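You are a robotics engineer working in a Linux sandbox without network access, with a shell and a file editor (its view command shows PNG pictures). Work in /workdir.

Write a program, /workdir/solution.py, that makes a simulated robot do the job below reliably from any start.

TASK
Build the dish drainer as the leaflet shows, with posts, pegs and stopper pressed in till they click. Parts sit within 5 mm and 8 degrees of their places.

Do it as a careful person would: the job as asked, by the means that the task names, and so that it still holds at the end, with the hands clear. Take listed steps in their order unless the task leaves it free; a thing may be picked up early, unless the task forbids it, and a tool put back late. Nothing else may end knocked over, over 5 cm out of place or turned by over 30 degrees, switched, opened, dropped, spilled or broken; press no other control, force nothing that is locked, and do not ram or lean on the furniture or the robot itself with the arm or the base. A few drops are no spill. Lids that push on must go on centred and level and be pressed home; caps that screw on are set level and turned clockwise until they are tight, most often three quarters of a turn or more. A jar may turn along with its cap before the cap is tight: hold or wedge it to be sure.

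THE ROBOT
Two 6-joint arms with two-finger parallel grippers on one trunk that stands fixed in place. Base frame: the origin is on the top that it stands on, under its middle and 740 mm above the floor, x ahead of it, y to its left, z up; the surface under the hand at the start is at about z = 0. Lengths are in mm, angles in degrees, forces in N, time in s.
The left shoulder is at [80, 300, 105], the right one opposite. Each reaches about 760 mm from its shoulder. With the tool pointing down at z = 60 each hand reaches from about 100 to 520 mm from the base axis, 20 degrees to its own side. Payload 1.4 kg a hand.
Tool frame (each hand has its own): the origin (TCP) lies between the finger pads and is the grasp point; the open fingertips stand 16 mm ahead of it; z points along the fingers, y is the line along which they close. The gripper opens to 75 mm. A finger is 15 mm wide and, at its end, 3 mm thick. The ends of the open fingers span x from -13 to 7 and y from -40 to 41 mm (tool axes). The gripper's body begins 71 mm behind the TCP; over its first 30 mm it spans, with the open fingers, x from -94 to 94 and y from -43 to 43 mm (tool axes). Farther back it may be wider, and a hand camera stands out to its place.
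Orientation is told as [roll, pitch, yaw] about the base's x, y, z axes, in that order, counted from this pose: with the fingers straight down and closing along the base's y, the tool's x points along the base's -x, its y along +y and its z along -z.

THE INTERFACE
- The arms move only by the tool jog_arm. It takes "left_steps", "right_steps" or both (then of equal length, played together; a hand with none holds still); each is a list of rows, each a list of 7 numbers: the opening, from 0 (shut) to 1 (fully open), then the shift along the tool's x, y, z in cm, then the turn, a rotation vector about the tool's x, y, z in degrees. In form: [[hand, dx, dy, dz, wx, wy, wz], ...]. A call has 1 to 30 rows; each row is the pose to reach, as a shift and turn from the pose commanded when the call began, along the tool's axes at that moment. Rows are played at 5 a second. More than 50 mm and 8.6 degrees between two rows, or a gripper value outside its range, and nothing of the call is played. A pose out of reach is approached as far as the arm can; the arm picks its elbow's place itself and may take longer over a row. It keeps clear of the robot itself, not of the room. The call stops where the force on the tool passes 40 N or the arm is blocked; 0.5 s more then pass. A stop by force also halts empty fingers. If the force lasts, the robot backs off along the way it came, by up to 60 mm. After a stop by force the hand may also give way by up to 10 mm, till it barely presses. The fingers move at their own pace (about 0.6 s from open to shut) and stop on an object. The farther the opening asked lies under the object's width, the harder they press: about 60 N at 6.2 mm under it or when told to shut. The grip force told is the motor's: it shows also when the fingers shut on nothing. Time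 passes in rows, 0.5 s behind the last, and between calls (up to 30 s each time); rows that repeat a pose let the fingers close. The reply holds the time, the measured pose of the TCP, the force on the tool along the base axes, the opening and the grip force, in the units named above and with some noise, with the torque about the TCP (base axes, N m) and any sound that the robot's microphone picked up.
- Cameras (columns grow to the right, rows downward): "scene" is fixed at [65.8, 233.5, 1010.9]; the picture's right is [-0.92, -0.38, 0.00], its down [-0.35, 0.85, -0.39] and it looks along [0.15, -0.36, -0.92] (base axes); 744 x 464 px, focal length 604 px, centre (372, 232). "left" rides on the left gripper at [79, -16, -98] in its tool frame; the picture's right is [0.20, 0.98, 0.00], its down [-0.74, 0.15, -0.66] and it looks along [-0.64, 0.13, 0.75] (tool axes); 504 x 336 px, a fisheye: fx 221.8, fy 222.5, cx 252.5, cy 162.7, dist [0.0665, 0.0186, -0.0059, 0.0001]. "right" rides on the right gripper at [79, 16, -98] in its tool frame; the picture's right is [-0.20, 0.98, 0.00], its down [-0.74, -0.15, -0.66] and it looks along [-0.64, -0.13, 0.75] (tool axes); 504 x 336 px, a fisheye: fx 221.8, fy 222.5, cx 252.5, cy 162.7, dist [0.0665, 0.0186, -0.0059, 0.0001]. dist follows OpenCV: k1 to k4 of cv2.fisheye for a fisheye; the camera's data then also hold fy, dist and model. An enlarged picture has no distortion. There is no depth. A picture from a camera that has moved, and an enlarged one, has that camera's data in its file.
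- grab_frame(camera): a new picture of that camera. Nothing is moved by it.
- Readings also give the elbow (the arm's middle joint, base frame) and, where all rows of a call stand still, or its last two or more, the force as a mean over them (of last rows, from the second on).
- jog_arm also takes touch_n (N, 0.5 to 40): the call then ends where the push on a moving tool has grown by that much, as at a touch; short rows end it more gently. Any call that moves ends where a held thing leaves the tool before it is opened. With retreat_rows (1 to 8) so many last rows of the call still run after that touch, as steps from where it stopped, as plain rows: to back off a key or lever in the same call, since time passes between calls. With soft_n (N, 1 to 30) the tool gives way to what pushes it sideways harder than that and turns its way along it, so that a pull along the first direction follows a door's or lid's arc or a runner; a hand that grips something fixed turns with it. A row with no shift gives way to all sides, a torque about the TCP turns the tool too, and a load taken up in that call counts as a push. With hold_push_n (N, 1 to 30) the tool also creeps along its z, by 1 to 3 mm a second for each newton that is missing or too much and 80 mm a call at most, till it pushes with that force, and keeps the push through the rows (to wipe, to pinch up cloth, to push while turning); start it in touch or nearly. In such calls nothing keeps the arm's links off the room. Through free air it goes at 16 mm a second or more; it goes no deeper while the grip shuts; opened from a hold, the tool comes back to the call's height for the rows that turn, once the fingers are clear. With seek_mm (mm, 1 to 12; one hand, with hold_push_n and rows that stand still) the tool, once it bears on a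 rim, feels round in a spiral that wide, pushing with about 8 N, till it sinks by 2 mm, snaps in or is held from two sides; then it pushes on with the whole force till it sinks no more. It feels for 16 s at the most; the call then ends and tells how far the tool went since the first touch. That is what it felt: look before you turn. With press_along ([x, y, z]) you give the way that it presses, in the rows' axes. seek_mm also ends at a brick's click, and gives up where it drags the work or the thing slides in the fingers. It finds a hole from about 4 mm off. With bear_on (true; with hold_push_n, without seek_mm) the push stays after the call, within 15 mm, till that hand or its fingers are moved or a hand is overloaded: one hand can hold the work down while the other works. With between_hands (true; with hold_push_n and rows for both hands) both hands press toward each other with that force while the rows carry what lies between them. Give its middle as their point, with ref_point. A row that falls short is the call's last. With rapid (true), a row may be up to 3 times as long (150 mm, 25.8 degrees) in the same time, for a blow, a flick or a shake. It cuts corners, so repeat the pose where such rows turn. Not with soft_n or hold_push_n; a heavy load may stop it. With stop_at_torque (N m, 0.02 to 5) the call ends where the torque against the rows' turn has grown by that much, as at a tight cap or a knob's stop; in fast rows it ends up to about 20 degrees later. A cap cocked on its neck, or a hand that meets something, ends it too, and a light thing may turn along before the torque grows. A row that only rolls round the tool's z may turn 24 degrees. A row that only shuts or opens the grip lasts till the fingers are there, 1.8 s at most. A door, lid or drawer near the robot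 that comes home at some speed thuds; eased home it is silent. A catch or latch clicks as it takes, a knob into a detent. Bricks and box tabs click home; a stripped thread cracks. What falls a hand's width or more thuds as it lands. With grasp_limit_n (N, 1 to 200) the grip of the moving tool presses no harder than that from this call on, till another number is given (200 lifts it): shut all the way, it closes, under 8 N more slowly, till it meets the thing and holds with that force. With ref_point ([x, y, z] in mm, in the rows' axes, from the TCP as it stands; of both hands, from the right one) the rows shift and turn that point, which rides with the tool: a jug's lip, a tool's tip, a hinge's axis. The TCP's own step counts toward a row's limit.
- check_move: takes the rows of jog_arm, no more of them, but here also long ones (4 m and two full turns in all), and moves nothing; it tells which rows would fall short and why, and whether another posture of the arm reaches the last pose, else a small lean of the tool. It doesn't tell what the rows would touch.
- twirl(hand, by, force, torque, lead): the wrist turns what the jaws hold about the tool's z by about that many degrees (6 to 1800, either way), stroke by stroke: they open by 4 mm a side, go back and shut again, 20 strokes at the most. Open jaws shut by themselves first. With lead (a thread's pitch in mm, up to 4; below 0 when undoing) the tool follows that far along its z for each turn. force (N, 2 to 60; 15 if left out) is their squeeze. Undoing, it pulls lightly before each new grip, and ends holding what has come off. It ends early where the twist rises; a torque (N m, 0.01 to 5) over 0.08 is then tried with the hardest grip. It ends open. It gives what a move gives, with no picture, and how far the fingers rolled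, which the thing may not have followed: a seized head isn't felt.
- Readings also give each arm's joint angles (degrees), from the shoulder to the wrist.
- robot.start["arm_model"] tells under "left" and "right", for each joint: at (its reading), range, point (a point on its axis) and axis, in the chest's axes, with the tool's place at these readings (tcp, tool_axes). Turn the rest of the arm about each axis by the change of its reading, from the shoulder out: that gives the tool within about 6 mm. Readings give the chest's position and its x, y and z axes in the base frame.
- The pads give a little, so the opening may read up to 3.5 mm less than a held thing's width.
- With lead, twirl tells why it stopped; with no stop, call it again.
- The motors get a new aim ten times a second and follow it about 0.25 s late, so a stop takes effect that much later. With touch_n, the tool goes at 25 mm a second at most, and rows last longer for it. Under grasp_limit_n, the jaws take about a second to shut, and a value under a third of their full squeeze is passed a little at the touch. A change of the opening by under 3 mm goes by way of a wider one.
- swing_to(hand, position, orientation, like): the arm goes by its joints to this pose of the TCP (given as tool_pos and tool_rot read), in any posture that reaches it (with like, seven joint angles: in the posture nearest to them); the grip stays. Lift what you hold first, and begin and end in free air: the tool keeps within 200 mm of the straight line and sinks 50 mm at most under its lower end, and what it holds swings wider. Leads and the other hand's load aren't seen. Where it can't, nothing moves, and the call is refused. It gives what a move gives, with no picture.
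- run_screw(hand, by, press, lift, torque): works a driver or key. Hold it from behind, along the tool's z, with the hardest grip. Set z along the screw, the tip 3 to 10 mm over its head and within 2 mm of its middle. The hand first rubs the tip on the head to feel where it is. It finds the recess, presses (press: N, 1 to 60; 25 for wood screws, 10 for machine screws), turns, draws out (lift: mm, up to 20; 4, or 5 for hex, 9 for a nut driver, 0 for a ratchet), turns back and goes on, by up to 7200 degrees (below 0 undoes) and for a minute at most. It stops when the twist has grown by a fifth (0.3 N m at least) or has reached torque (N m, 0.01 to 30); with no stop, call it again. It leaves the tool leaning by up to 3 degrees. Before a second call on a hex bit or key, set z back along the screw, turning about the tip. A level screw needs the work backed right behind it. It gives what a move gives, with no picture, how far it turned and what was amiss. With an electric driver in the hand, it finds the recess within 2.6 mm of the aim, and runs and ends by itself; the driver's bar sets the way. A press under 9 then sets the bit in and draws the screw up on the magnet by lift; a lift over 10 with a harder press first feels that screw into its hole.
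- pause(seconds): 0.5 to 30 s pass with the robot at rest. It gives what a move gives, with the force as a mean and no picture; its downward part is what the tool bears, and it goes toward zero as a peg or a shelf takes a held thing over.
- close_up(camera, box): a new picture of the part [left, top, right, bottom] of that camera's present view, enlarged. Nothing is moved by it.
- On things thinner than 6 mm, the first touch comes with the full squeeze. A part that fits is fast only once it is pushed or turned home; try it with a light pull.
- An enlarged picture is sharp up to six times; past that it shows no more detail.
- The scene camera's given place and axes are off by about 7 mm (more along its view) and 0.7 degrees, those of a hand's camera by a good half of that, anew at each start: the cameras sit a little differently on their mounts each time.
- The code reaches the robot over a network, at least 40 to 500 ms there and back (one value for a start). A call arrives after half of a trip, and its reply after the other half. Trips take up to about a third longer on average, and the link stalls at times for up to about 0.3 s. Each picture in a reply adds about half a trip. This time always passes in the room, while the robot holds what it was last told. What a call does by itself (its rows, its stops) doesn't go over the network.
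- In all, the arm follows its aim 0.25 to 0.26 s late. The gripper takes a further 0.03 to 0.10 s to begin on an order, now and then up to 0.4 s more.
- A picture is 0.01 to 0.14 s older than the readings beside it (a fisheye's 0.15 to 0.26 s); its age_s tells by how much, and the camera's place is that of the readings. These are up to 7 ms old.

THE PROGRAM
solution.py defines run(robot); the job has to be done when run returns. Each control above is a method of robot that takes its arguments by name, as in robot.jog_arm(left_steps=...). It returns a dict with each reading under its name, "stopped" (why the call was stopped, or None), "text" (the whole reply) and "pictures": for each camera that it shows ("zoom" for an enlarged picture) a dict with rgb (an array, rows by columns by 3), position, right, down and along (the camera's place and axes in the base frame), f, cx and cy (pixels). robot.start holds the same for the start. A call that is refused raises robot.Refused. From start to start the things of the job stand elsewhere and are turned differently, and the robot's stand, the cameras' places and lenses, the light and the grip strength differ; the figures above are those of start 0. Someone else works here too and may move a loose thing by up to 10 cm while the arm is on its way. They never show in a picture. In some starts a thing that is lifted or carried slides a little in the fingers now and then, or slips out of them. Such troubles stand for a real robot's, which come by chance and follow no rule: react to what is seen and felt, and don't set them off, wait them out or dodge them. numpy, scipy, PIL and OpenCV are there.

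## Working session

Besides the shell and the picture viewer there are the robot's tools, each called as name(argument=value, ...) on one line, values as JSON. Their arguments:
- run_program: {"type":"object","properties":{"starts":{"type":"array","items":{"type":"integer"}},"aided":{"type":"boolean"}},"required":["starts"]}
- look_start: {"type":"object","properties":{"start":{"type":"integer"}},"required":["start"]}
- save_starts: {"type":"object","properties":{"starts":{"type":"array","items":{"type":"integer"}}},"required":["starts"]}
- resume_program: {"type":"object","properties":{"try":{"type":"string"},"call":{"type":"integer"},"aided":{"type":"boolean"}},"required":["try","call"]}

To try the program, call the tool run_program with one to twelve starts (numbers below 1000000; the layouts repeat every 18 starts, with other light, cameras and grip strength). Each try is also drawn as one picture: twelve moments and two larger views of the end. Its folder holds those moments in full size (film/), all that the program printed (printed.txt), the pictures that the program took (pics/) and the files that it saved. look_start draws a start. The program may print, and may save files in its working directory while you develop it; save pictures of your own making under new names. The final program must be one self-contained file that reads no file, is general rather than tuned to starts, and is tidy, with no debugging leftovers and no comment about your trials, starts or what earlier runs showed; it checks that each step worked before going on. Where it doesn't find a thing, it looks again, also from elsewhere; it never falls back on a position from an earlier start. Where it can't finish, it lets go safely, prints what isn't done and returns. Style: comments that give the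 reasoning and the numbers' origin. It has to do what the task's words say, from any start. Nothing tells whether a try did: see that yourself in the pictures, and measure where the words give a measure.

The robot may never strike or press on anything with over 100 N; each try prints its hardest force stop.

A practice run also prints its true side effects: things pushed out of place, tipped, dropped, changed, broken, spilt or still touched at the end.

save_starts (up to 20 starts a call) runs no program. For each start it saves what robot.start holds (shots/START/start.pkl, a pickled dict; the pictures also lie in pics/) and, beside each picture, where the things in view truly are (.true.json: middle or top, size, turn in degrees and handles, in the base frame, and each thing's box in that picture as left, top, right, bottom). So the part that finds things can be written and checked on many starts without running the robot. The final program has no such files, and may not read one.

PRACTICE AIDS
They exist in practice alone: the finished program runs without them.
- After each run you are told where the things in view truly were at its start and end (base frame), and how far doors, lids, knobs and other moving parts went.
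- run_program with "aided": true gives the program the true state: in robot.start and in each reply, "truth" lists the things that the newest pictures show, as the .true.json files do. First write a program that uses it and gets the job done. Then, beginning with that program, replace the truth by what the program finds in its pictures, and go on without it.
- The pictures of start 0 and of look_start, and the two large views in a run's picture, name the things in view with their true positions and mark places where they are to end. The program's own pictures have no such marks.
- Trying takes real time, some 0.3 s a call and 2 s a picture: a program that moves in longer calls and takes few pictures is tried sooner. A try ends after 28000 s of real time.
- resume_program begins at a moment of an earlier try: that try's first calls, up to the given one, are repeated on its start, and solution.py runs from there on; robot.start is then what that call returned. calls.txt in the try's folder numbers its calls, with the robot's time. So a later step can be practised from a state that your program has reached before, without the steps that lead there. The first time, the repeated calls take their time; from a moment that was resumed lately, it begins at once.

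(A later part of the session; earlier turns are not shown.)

View /workdir/runs/024_start37/film.png

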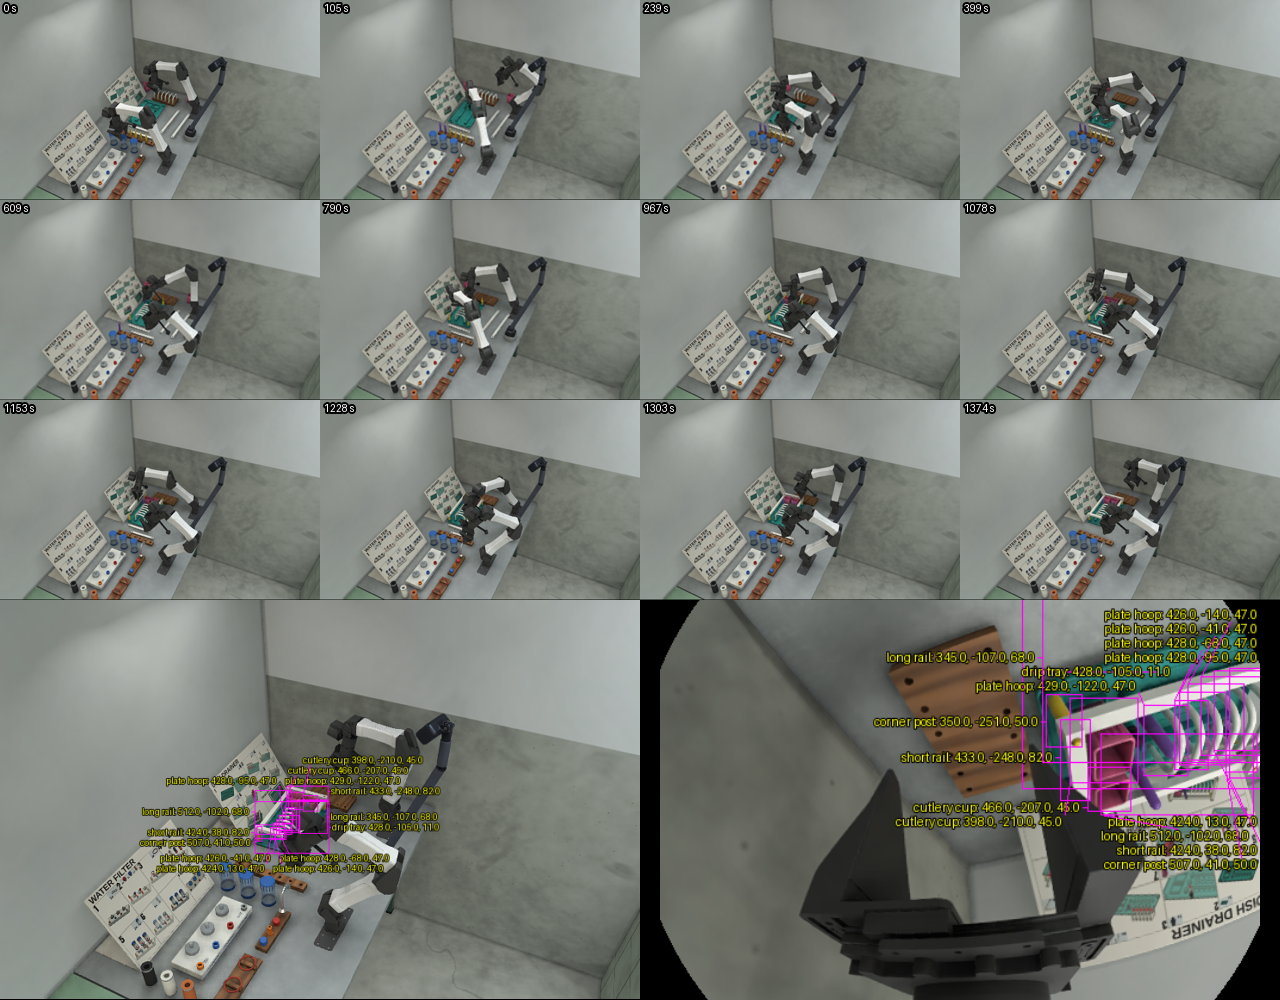

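```bash
cd /workdir; wc -l src/*; ls runs | tail -30; cat build.sh; cat tmp/m3.py
```

```text
    98 src/a_base.py
   431 src/b_vision.py
   177 src/c_parts.py
    99 src/d_arm.py
   381 src/e_world.py
   267 src/f_find.py
   468 src/g_plan.py
   183 src/h_hand.py
   217 src/i_look.py
   401 src/j_job.py
  2722 total
013_start9
014_start9
015_start0
016_start0
017_start7
018_start0
019_start0
020_start25
021_start30
022_start21
022_start23
022_start28
023_start18
023_start19
023_start20
023_start22
023_start24
023_start41
024_start26
024_start27
024_start29
024_start31
024_start32
024_start33
024_start34
024_start35
024_start37
024_start38
024_start39
024_start42
#!/bin/bash
# build.sh MAIN : development build with the harness and an experiment's main()
cd /workdir; cat src/*.py tmp/harness.py "$1" > solution.py; python3 -m pyflakes solution.py 2>/dev/null | head; python3 -c "import ast;ast.parse(open('solution.py').read())"
def main(robot):
    whole_job(robot)
```

```bash
cd /workdir; cat src/a_base.py src/b_vision.py
```

```text
import copy
import math
from functools import cache, cached_property

import numpy as np
import cv2
from scipy.linalg import block_diag
from scipy.spatial.distance import cdist
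from scipy.spatial.transform import Rotation

# ---------------------------------------------------------------- rigid motions


def rot(vec):
    """Rotation matrix of a rotation vector in radians."""
    return cv2.Rodrigues(np.asarray(vec, float).reshape(3, 1))[0]


def rotvec(R):
    v = 0.5 * np.array([R[2, 1] - R[1, 2], R[0, 2] - R[2, 0], R[1, 0] - R[0, 1]])
    sine, cosine = math.sqrt(v @ v), 0.5 * (R[0, 0] + R[1, 1] + R[2, 2] - 1)
    if cosine < -0.9:  # near half a turn, v loses the axis
        return Rotation.from_matrix(R[:3, :3]).as_rotvec()
    return v * math.atan2(sine, cosine) / max(sine, 1e-15)


def pose(p=(0, 0, 0), R=None):
    T = np.eye(4)
    T[:3, 3] = p
    if R is not None:
        T[:3, :3] = R
    return T


def inv(T):
    return pose(-T[:3, :3].T @ T[:3, 3], T[:3, :3].T)


def apply(T, pts):
    return np.asarray(pts, float) @ T[:3, :3].T + T[:3, 3]


def rz(deg):
    return rot([0, 0, math.radians(deg)])


def ry(deg):
    return rot([0, math.radians(deg), 0])


def rx(deg):
    return rot([math.radians(deg), 0, 0])


def flat(x, y, yaw=0.0, z=0.0):
    """Pose of an upright thing."""
    return pose([x, y, z], rz(yaw))


def yaw_of(T):
    return math.degrees(math.atan2(T[1, 0], T[0, 0]))


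def wrap(deg, period=360.0):
    return (deg + period / 2) % period - period / 2


def unit(v):
    v = np.asarray(v, float)
    return v / np.maximum(np.linalg.norm(v, axis=-1, keepdims=True), 1e-9)


def gap(A, B):
    """Distance (mm) and angle (degrees) between two poses."""
    return (float(np.linalg.norm(A[:3, 3] - B[:3, 3])),
            math.degrees(np.linalg.norm(rotvec(A[:3, :3].T @ B[:3, :3]))))


def blend(A, B, s):
    R = A[:3, :3] @ rot(s * rotvec(A[:3, :3].T @ B[:3, :3]))
    return pose(A[:3, 3] + s * (B[:3, 3] - A[:3, 3]), R)


def raised(T, dz):
    return pose([0, 0, dz]) @ T


DOWN = np.diag([-1.0, 1.0, -1.0])  # the tool's axes at roll = pitch = yaw = 0


def read_pose(reply, hand):
    R = Rotation.from_euler('xyz', reply[hand + '_tool_rot'], degrees=True).as_matrix()
    return pose(reply[hand + '_tool_pos'], R @ DOWN)


def tool_pose(p, yaw, lean=0.0):
    """Tool at p with its back towards heading `yaw`; `lean` swings the fingers that way."""
    return pose(p, rz(yaw) @ ry(-lean) @ DOWN)


# ---------------------------------------------------------------- pictures

def soft(x, lo, hi):
    """0 at lo, 1 at hi."""
    return np.clip((x - lo) / (hi - lo), 0, 1)


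class View:
    """One picture with its lens. Colours are scaled so that the grey table is about 1, 1, 1."""

    def __init__(self, pic, gain=None):
        self.f = np.array([pic['f'], pic.get('fy', pic['f'])])
        self.c = np.array([pic['cx'], pic['cy']]) - 0.5  # arrays count from a pixel's middle
        self.dist = pic.get('dist') if pic.get('model') == 'fisheye' else None
        self.given = self.placed(pic)
        self.rgb = np.asarray(pic['rgb'])
        self.h, self.w = self.rgb.shape[:2]
        # The lens blurs light, not pixel values: edges are placed in linear light (gamma 2.2).
        img = cv2.GaussianBlur((self.rgb.astype(np.float32) / 255) ** 2.2, (0, 0), 0.6) ** (1 / 2.2) * 255
        self.gain = self.grey_of(img) if gain is None else gain
        self.img = (img / self.gain).astype(np.float32)
        self.light = self.img ** 2.2
        self.maps = {}

    @staticmethod
    def placed(pic):
        U, _, V = np.linalg.svd(np.array([pic['right'], pic['down'], pic['along']], float).T)
        return pose(pic['position'], U @ V)

    @staticmethod
    def grey_of(img):
        px = img[::3, ::3].reshape(-1, 3)
        px = px[px.min(1) > 25]
        grey = np.ones(3)
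        for spread in (0.3, 0.15, 0.08):
            rel = px / grey
            near = px[np.ptp(rel, axis=1) < spread * rel.max(1)]
            if len(near) < 50:
                break
            near = near[near.sum(1) >= np.percentile(near.sum(1), 50)]
            grey = np.median(near / near.mean(1, keepdims=True), 0)
            level = np.percentile(near.mean(1), 35)
        return (grey * level).astype(np.float32)

    def project(self, P):
        P = np.asarray(P, float)
        if self.dist is None:
            return P[..., :2] / np.maximum(P[..., 2:], 1.0) * self.f + self.c
        r = np.maximum(np.hypot(P[..., 0], P[..., 1]), 1e-9)
        th = np.minimum(np.arctan2(r, P[..., 2]), 1.5)
        bent = th * np.polyval(list(self.dist[::-1]) + [1.0], th * th)
        return P[..., :2] * (bent / r)[..., None] * self.f + self.c

    def rays(self, uv):
        xy = (np.asarray(uv, float) - self.c) / self.f
        if self.dist is None:
            return unit(np.concatenate([xy, np.ones_like(xy[..., :1])], -1))
        bent = np.maximum(np.linalg.norm(xy, axis=-1, keepdims=True), 1e-9)
        th = bent.copy()
        for _ in range(8):
            th = bent / np.polyval(list(self.dist[::-1]) + [1.0], th * th)
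        return np.concatenate([xy / bent * np.sin(th), np.cos(th)], -1)

    def inside(self, uv, margin=3):
        ok = ((uv[..., 0] > margin) & (uv[..., 0] < self.w - 1 - margin)
              & (uv[..., 1] > margin) & (uv[..., 1] < self.h - 1 - margin))
        if self.dist is not None:  # the fisheye's image circle ends short of the corners
            ok &= np.linalg.norm(uv - self.c, axis=-1) < 0.5 * self.w - margin - 2
        return ok

    def colour(self, name):
        """How much each pixel looks like that material, 0 to 1."""
        if name not in self.maps:
            self.maps[name] = colour_score(self.img, name).astype(np.float32)
        return self.maps[name]


def colour_score(c, name):
    r, g, b = c[..., 0], c[..., 1], c[..., 2]
    top = np.maximum(np.maximum(r, g), b) + 0.05
    low = np.minimum(np.minimum(r, g), b)
    if name == 'teal':
        return soft((np.minimum(g, b) - r) / top, 0.12, 0.25) * soft((b - g) / top, 0.2, 0.1)
    if name == 'yellow':
        return soft((np.minimum(r, g) - b) / top, 0.25, 0.42) * soft((r - g) / top, 0.3, 0.2)
    if name == 'purple':
        return soft((b - g) / top, 0.18, 0.35) * soft((r - g) / top, 0.03, 0.12) * soft((b - r) / top, 0.0, 0.1)
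    if name == 'pink':
        return soft((r - g) / top, 0.15, 0.32) * soft((b - g) / top, 0.0, 0.07) * soft((r - b) / top, 0.0, 0.1)
    if name == 'wood':
        return (soft((r - b) / top, 0.15, 0.3) * soft((g - b) / top, 0.0, 0.07)
                * soft((r - g) / top, 0.1, 0.2) * soft((r - g) / top, 0.6, 0.5))
    if name == 'blue':
        return soft((b - r) / top, 0.35, 0.5) * soft((b - g) / top, 0.15, 0.25) * soft((g - r) / top, 0.05, 0.15)
    if name == 'paper':
        return soft(low, 0.5, 0.9) * soft((r - b) / top, 0.0, 0.05) * soft((r - b) / top, 0.3, 0.2)
    if name == 'white':
        return soft(low, 0.6, 1.1) * soft(1 - low / top, 0.35, 0.2)
    if name == 'pale':  # white in the hand's shadow
        return soft(low, 0.45, 0.8) * soft(1 - low / top, 0.35, 0.2)
    if name == 'grey':  # white in deep shadow, tinged by the tray
        return soft(low, 0.2, 0.35) * soft(1 - low / top, 0.5, 0.35)
    if name == 'tinged':  # a coloured part near the tray, which it mirrors
        return soft((g - r) / top, 0.38, 0.2)
    if name == 'black':
        return soft(top, 0.8, 0.55) * soft(top - low, 0.3, 0.2)
    raise ValueError(name)


# For each kind of edge: the material on its inner side, and the mix of r, g, b that is larger
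# there than outside. A linear mix puts the steepest point of a blurred edge at the true edge.
# Any other kind is the outline of that material: a change of colour, with none of it outside.
EDGE_KINDS = {
    'teal top': ('teal', (0.4, 0.4, 0.4)), 'pink top': ('pink', (0.3, 0.5, 0.4)),
    'wood': ('wood', (1.5, 0.0, -1.5)), 'white': ('pale', (0.5, 0.1, 0.4)),
    'white on teal': ('grey', (2.0, -0.55, -0.5)), 'black': ('black', (-0.33, -0.33, -0.33)),
    'paper': ('paper', (1.5, 0.5, -1.5)), 'teal': ('teal', (-1.0, 0.5, 0.5)),
    **{colour + ' on teal': (colour, None) for colour in ('pink', 'purple', 'yellow')},
}


def look_up(img, uv):
    uv = np.asarray(uv, np.float32)
    flat_uv = uv.reshape(uv.shape[0], -1, 2)
    out = cv2.remap(img, flat_uv, None, cv2.INTER_LINEAR, borderMode=cv2.BORDER_REPLICATE)
    return out.reshape(uv.shape[:-1] + img.shape[2:])


# ---------------------------------------------------------------- shapes

def ring(r, z, n=32, at=(0, 0)):
    a = np.arange(n) * 2 * np.pi / n
    return np.stack([at[0] + r * np.cos(a), at[1] + r * np.sin(a), np.full(n, float(z))], 1)


def oblong(hx, hy, z, corner=0.0, at=(0, 0)):
    """Counter-clockwise rectangle with rounded corners."""
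    pts = []
    for k, (sx, sy) in enumerate(((1, 1), (-1, 1), (-1, -1), (1, -1))):
        for a in (np.linspace(0, np.pi / 2, 5) if corner else [0]):
            pts.append([at[0] + sx * (hx - corner) + corner * np.cos(a + k * np.pi / 2),
                        at[1] + sy * (hy - corner) + corner * np.sin(a + k * np.pi / 2), z])
    return np.array(pts, float)


def turned(*profile):
    """Convex turned piece from (radius, height) pairs."""
    return np.vstack([ring(r, z) for r, z in profile])


def block(hx, hy, z0, z1, at=(0, 0)):
    return np.vstack([oblong(hx, hy, z0, at=at), oblong(hx, hy, z1, at=at)])


def along_loop(loop, step):
    """Points and tangents, evenly spread round a closed polygon."""
    seg = np.roll(loop, -1, 0) - loop
    ends = np.cumsum(np.linalg.norm(seg, axis=1))
    n = max(int(ends[-1] / step), 6)
    s = (np.arange(n) + 0.5) * ends[-1] / n
    i = np.searchsorted(ends, s)
    tangent = unit(seg[i])
    return loop[i] + seg[i] - tangent * (ends[i] - s)[:, None], tangent


class Shape:
    """A thing's look: convex pieces, whose outline is used, and sharp edges of faces that look along axis `up`.

    A face loop runs counter-clockwise round a face, clockwise round a hole in it.
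    """

    def __init__(self, colour, pieces, faces=(), outline=True, low=False, up=2):
        self.colour, self.pieces, self.faces = colour, list(pieces), list(faces)
        self.outline, self.low, self.up = outline, low, up


class Body:
    """Shapes at their poses, seen as one rigid thing."""

    def __init__(self, *members):
        self.members = [(m, np.eye(4)) if isinstance(m, Shape) else m for m in members]


def outline_of(piece, T):
    """The corners of a convex piece that form its outline, seen from the origin of T's frame."""
    P = apply(T, piece)
    mid = unit(unit(P).mean(0))
    depth = P @ mid
    if depth.min() < 1.0:
        return None
    a = unit(np.cross(mid, [0.3, 0.9, 0.1]))
    xy = np.stack([P @ a, P @ np.cross(mid, a)], 1) / depth[:, None]
    return piece[cv2.convexHull(xy.astype(np.float32), returnPoints=False)[:, 0]]


def silhouettes(view, shape, S):
    """For each piece of a shape at camera-frame pose S: its distance, its outline, and that in pixels."""
    found = []
    for piece in shape.pieces:
        loop = outline_of(piece, S)
        if loop is not None:
            # A fisheye bends long edges, so these get points in between.
            dense = np.linspace(loop, np.roll(loop, -1, 0), 8 if np.ptp(loop, axis=0).max() > 40 else 1, False, axis=1)
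            uv = view.project(apply(S, dense.reshape(-1, 3)))
            far = np.linalg.norm(apply(S, piece.mean(0))) + 1e4 * shape.low
            found.append((far, loop, np.round(np.clip(uv, -4000, 4000) * 16).astype(np.int32)))
    return found


def edge_points(view, body, T, others=(), blocked=None, spacing=3.5, most=900):
    """The visible edge points of `body` at camera-frame pose T: places, tangents and kinds.

    All pieces, also those of `others` (colour, silhouettes), are painted far to near to tell what is hidden.
    """
    layers = [(s.colour, silhouettes(view, s, T @ L)) for s, L in body.members] + list(others)
    X, tan, kind, owner, sharp = [], [], [], [], []
    for k, (shape, L) in enumerate(body.members):
        eye = inv(T @ L)[:3, 3]
        loops = [(loop, shape.colour, False) for _, loop, _ in layers[k][1] if shape.outline]
        loops += [(loop[::-1], name, True) for loop, name in shape.faces if (eye - loop[0])[shape.up] > 5]
        for loop, name, is_face in loops:
            p, t = along_loop(loop, spacing * max(np.linalg.norm(eye), 60.0) / view.f[0])
            X.append(apply(L, p))
            tan.append(t @ L[:3, :3].T)
            kind += [name] * len(p)
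            owner += [k + 1] * len(p)
            sharp += [is_face] * len(p)
    if not X:
        return np.zeros((0, 3)), np.zeros((0, 3)), np.array([], str)
    ids = np.zeros((view.h, view.w), np.uint8)
    paint = [(far, k + 1, uv) for k, (_, pieces) in enumerate(layers) for far, _, uv in pieces]
    for _, k, uv in sorted(paint, key=lambda item: -item[0]):
        cv2.fillPoly(ids, [uv], k, shift=4)
    if blocked is not None:
        ids[blocked] = 255
    X, tan, kind, owner, sharp = np.vstack(X), np.vstack(tan), np.array(kind), np.array(owner), np.array(sharp)
    uv, normal = edge_pixels(view, T, X, tan)
    ok = view.inside(uv) & (apply(T, X)[:, 2] > 5)

    def id_at(offset):
        px = np.round(uv + offset * normal).astype(int)
        return ids[np.clip(px[:, 1], 0, view.h - 1), np.clip(px[:, 0], 0, view.w - 1)]

    inner, outer = id_at(-1.5), id_at(2.2)
    colours = np.array([''] + [colour for colour, _ in layers] + [''] * (255 - len(layers)))
    ok &= (inner == owner) & (outer != 255)
    ok &= np.where(sharp, (outer == owner) | (outer == 0) | (colours[outer] == 'teal'),
                   colours[outer] != colours[owner])
    on_tray = np.isin(kind, ('white', 'pink', 'purple', 'yellow')) & (colours[outer] == 'teal')
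    kind = np.where(on_tray, np.char.add(kind, ' on teal'), kind)
    keep = np.flatnonzero(ok)
    if len(keep) > most:
        keep = keep[np.linspace(0, len(keep) - 1, most).astype(int)]
    return X[keep], tan[keep], kind[keep]


def edge_pixels(view, T, X, tan):
    """Pixels and outward normals; loops run clockwise in the picture, so outward is to the left."""
    uv = view.project(apply(T, X))
    d = unit(view.project(apply(T, X + 0.2 * tan)) - uv)
    return uv, np.stack([d[:, 1], -d[:, 0]], 1)


def nudged(T, x):
    """T after a shift x[:3] and a turn x[3:] along its own axes."""
    return T @ pose(x[:3], rot(x[3:]))


def twist(A, B):
    """The nudge that takes A to B."""
    D = inv(A) @ B
    return np.r_[D[:3, 3], rotvec(D)]


def adjoint(T):
    """Maps a small motion along the axes of T's own frame to the frame that T is given in."""
    R, p = T[:3, :3], T[:3, 3]
    A = np.zeros((6, 6))
    A[:3, :3] = A[3:, 3:] = R
    A[:3, 3:] = np.cross(p, R.T).T
    return A


def spread(shift, turn):
    """Covariance of a pose that is unsure by `shift` (mm) and `turn` (degrees)."""
    return np.diag(np.r_[np.broadcast_to(shift, 3), np.radians(np.broadcast_to(turn, 3))] ** 2)


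def moved_to(cov, T):
    """A covariance along the axes of T's own frame, for the frame that T is given in."""
    return adjoint(T) @ cov @ adjoint(T).T


def pixel_rates(view, T, X):
    """How each point's pixel moves with a nudge of T: points by 2 by 6."""
    uv = view.project(apply(T, X))
    steps = np.diag([0.01] * 3 + [1e-4] * 3)
    return np.stack([(view.project(apply(nudged(T, s), X)) - uv) / s.sum() for s in steps], -1)


def find_edges(view, uv, normal, kind, reach):
    """Along each normal, the offset to the best edge of its kind, and that edge's strength."""
    s = np.arange(-reach - 2.5, reach + 2.51, 0.5)
    line = uv[:, None] + s[None, :, None] * normal[:, None]
    side = np.stack([-normal[:, 1], normal[:, 0]], 1)[:, None]
    light = sum(look_up(view.light, line + k * side) for k in (-0.8, 0, 0.8)) / 3
    c = light ** (1 / 2.2)
    slope = np.zeros((len(uv), len(s) - 8))
    right = np.zeros_like(slope)
    for name in set(kind):
        m = kind == name
        colour, mix = EDGE_KINDS.get(name, (name, None))
        drop = light[m][:, 3:-5] - light[m][:, 5:-3]
        score = colour_score(c[m], colour)
        if mix is None:  # dark channels count for more, as they do in the picture's values
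            usual = c[m].mean(1, keepdims=True) + 0.15
            slope[m] = np.linalg.norm(drop * (usual.max(-1, keepdims=True) / usual) ** 1.2, axis=-1)
            # The part may mirror the tray, or the tray may shine: one of the two scores tells them apart.
            scores = [score] + ([colour_score(c[m], 'tinged')] if name.endswith('on teal') else [])
            right[m] = np.max([np.maximum(v[:, :-8], v[:, 1:-7]) * (1 - np.minimum(v[:, 8:], v[:, 7:-1])) for v in scores], 0)
        else:
            slope[m] = drop @ np.array(mix, np.float32)
            right[m] = np.maximum(score[:, :-8], score[:, 1:-7])
        if name == 'teal top':  # beyond it lies more of the tray or a hole
            right[m] *= np.maximum(score, soft(c[m].max(-1), 0.45, 0.3))[:, 8:]
    s = s[4:-4]
    peak = (slope[:, 1:-1] >= slope[:, :-2]) & (slope[:, 1:-1] > slope[:, 2:])
    power = np.where(peak, slope[:, 1:-1], 0) * right[:, 1:-1] / (2.2 * c.max(-1)[:, 5:-5] ** 1.2 + 0.05)
    best = np.argmax(np.sqrt(np.maximum(power, 0)) * np.exp(-0.5 * (s[1:-1] / reach) ** 2), 1)
    rows = np.arange(len(uv))
    a, b, d = (slope[rows, best + k] for k in range(3))
    offset = s[best + 1] + 0.25 * (a - d) / np.minimum(a - 2 * b + d, -1e-6)
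    return np.clip(offset, -reach, reach), power[rows, best]


class Fit:
    """A body's pose in the camera's frame, and the share and count of its `total` edge points that matched.

    `info` and `pull` are what the picture alone tells: curvature and slope of its log-likelihood at T.
    """

    def __init__(self, T, info=None, pull=None, share=0.0, count=0, total=0):
        self.T, self.info, self.pull = T, info, pull
        self.share, self.count, self.total = share, count, total
        self.surprise = 0.0  # the squared number of standard deviations from the expected pose

    def shows(self, least=0.45):
        return self.share > least and self.count >= 10

    def denies(self):
        """Enough of the body should be in sight, and it isn't."""
        return self.share < 0.3 and self.total >= 20


def refine(view, body, T, prior, cov, others=(), blocked=None, reaches=(6, 4, 2.5, 2, 2)):
    """Pulls the model's edges onto the picture's, held by the prior pose and its covariance."""
    hold = np.linalg.inv(cov + 1e-12 * np.eye(6))
    px = max(view.f[0] / 450, 1.0) if view.dist is None else 1.0
    for k, reach in enumerate(reaches):
        if k % 2 == 0:
            X, tan, kind = edge_points(view, body, T, others, blocked)
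        if len(X) < 8:
            return Fit(T)
        uv, normal = edge_pixels(view, T, X, tan)
        offset, power = find_edges(view, uv, normal, kind, reach * px)
        J = np.einsum('ni,nij->nj', normal, pixel_rates(view, T, X))
        trust = soft(power, 0.015, 0.07)
        back, x = twist(T, prior), np.zeros(6)
        for scale in (0.6, 0.35, 0.22):
            miss = offset - J @ x
            # Neighbouring points share their errors, so each counts as 0.7 px of noise.
            w = trust / (1 + (miss / (scale * reach * px)) ** 2) ** 2 / (0.7 * px) ** 2
            info = J.T @ (J * w[:, None])
            x = np.linalg.solve(info + hold, J.T @ (w * offset) + hold @ back)
        T = nudged(T, x)
    hit = (np.abs(offset - J @ x) < 0.9 * px) & (trust > 0.3)
    return Fit(T, info, J.T @ (w * (offset - J @ x)), float(hit.mean()), int(hit.sum()), len(hit))


def guesses(view, body, prior, cov, others=(), blocked=None, keep=4):
    """Likely poses: random draws from the prior, scored on blurred edges and drawn again more narrowly."""
    X, tan, kind = edge_points(view, body, prior, others, blocked, most=260)
    if len(X) < 8:
        return []
    rng = np.random.default_rng(1)
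    uv, normal = edge_pixels(view, prior, X, tan)
    J = pixel_rates(view, prior, X)
    root = np.linalg.cholesky(cov + 1e-12 * np.eye(6))
    moves = J @ root
    metric = np.einsum('nij,nik->jk', moves, moves) / len(X)
    sizes, axes = np.linalg.eigh(metric)
    z, width = rng.normal(size=(1500, 6)) * 1.2, math.sqrt(sizes[-1])
    if width < 1.5:  # within the reach of a plain refinement
        return []
    seen = np.ones((view.h, view.w), np.float32) if blocked is None else (~blocked).astype(np.float32)
    for blur in np.geomspace(max(width / 3.5, 1.5), 1.2, 3):
        at = uv + (z @ moves.reshape(-1, 6).T).reshape(len(z), -1, 2)
        score = -0.004 * len(X) * (z ** 2).sum(1)
        for name in set(kind):
            m = kind == name
            colour, mix = EDGE_KINDS.get(name, (name, None))
            level = 0.5 * view.colour(colour) if mix is None or name in ('teal', 'wood') else view.img @ np.float32(mix)
            level = cv2.GaussianBlur(level, (0, 0), blur)
            there = cv2.GaussianBlur(view.colour(colour) * seen, (0, 0), blur)
            step = blur * normal[m]
            drop = look_up(level, at[:, m] - step) - look_up(level, at[:, m] + step)
            score += (np.tanh(drop / 0.15) * look_up(there, at[:, m] - step) * view.inside(at[:, m], 0)).sum(1)
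        ranked, best = z[np.argsort(-score)[:300]], []
        while len(ranked) and len(best) < 12:
            best.append(ranked[0])
            d = ranked - ranked[0]
            ranked = ranked[np.einsum('ni,ij,nj->n', d, metric, d) > (2 * blur) ** 2]
        jitter = axes * np.minimum(0.7, 0.8 * blur / np.sqrt(np.maximum(sizes, 1e-9)))
        z = np.repeat(best, 80, 0)
        z += rng.normal(size=z.shape) @ jitter.T * (np.arange(len(z)) % 80 > 0)[:, None]
    return [nudged(prior, root @ b) for b in best[:keep]]


def locate(view, body, prior, cov, others=(), blocked=None):
    """The best fit of a body near its prior pose."""
    hold = np.linalg.inv(cov + 1e-12 * np.eye(6))
    fits = [refine(view, body, T, prior, cov, others, blocked)
            for T in [prior] + guesses(view, body, prior, cov, others, blocked)]
    for fit in fits:
        x = twist(prior, fit.T)
        fit.surprise = x @ hold @ x
    # Beyond a hundred, more edge points are no more proof: they share their errors.
    weight = 100 / max(100, *(fit.total for fit in fits))
    return max(fits, key=lambda fit: weight * fit.count * (0.5 + fit.share) - 0.7 * fit.surprise)
```

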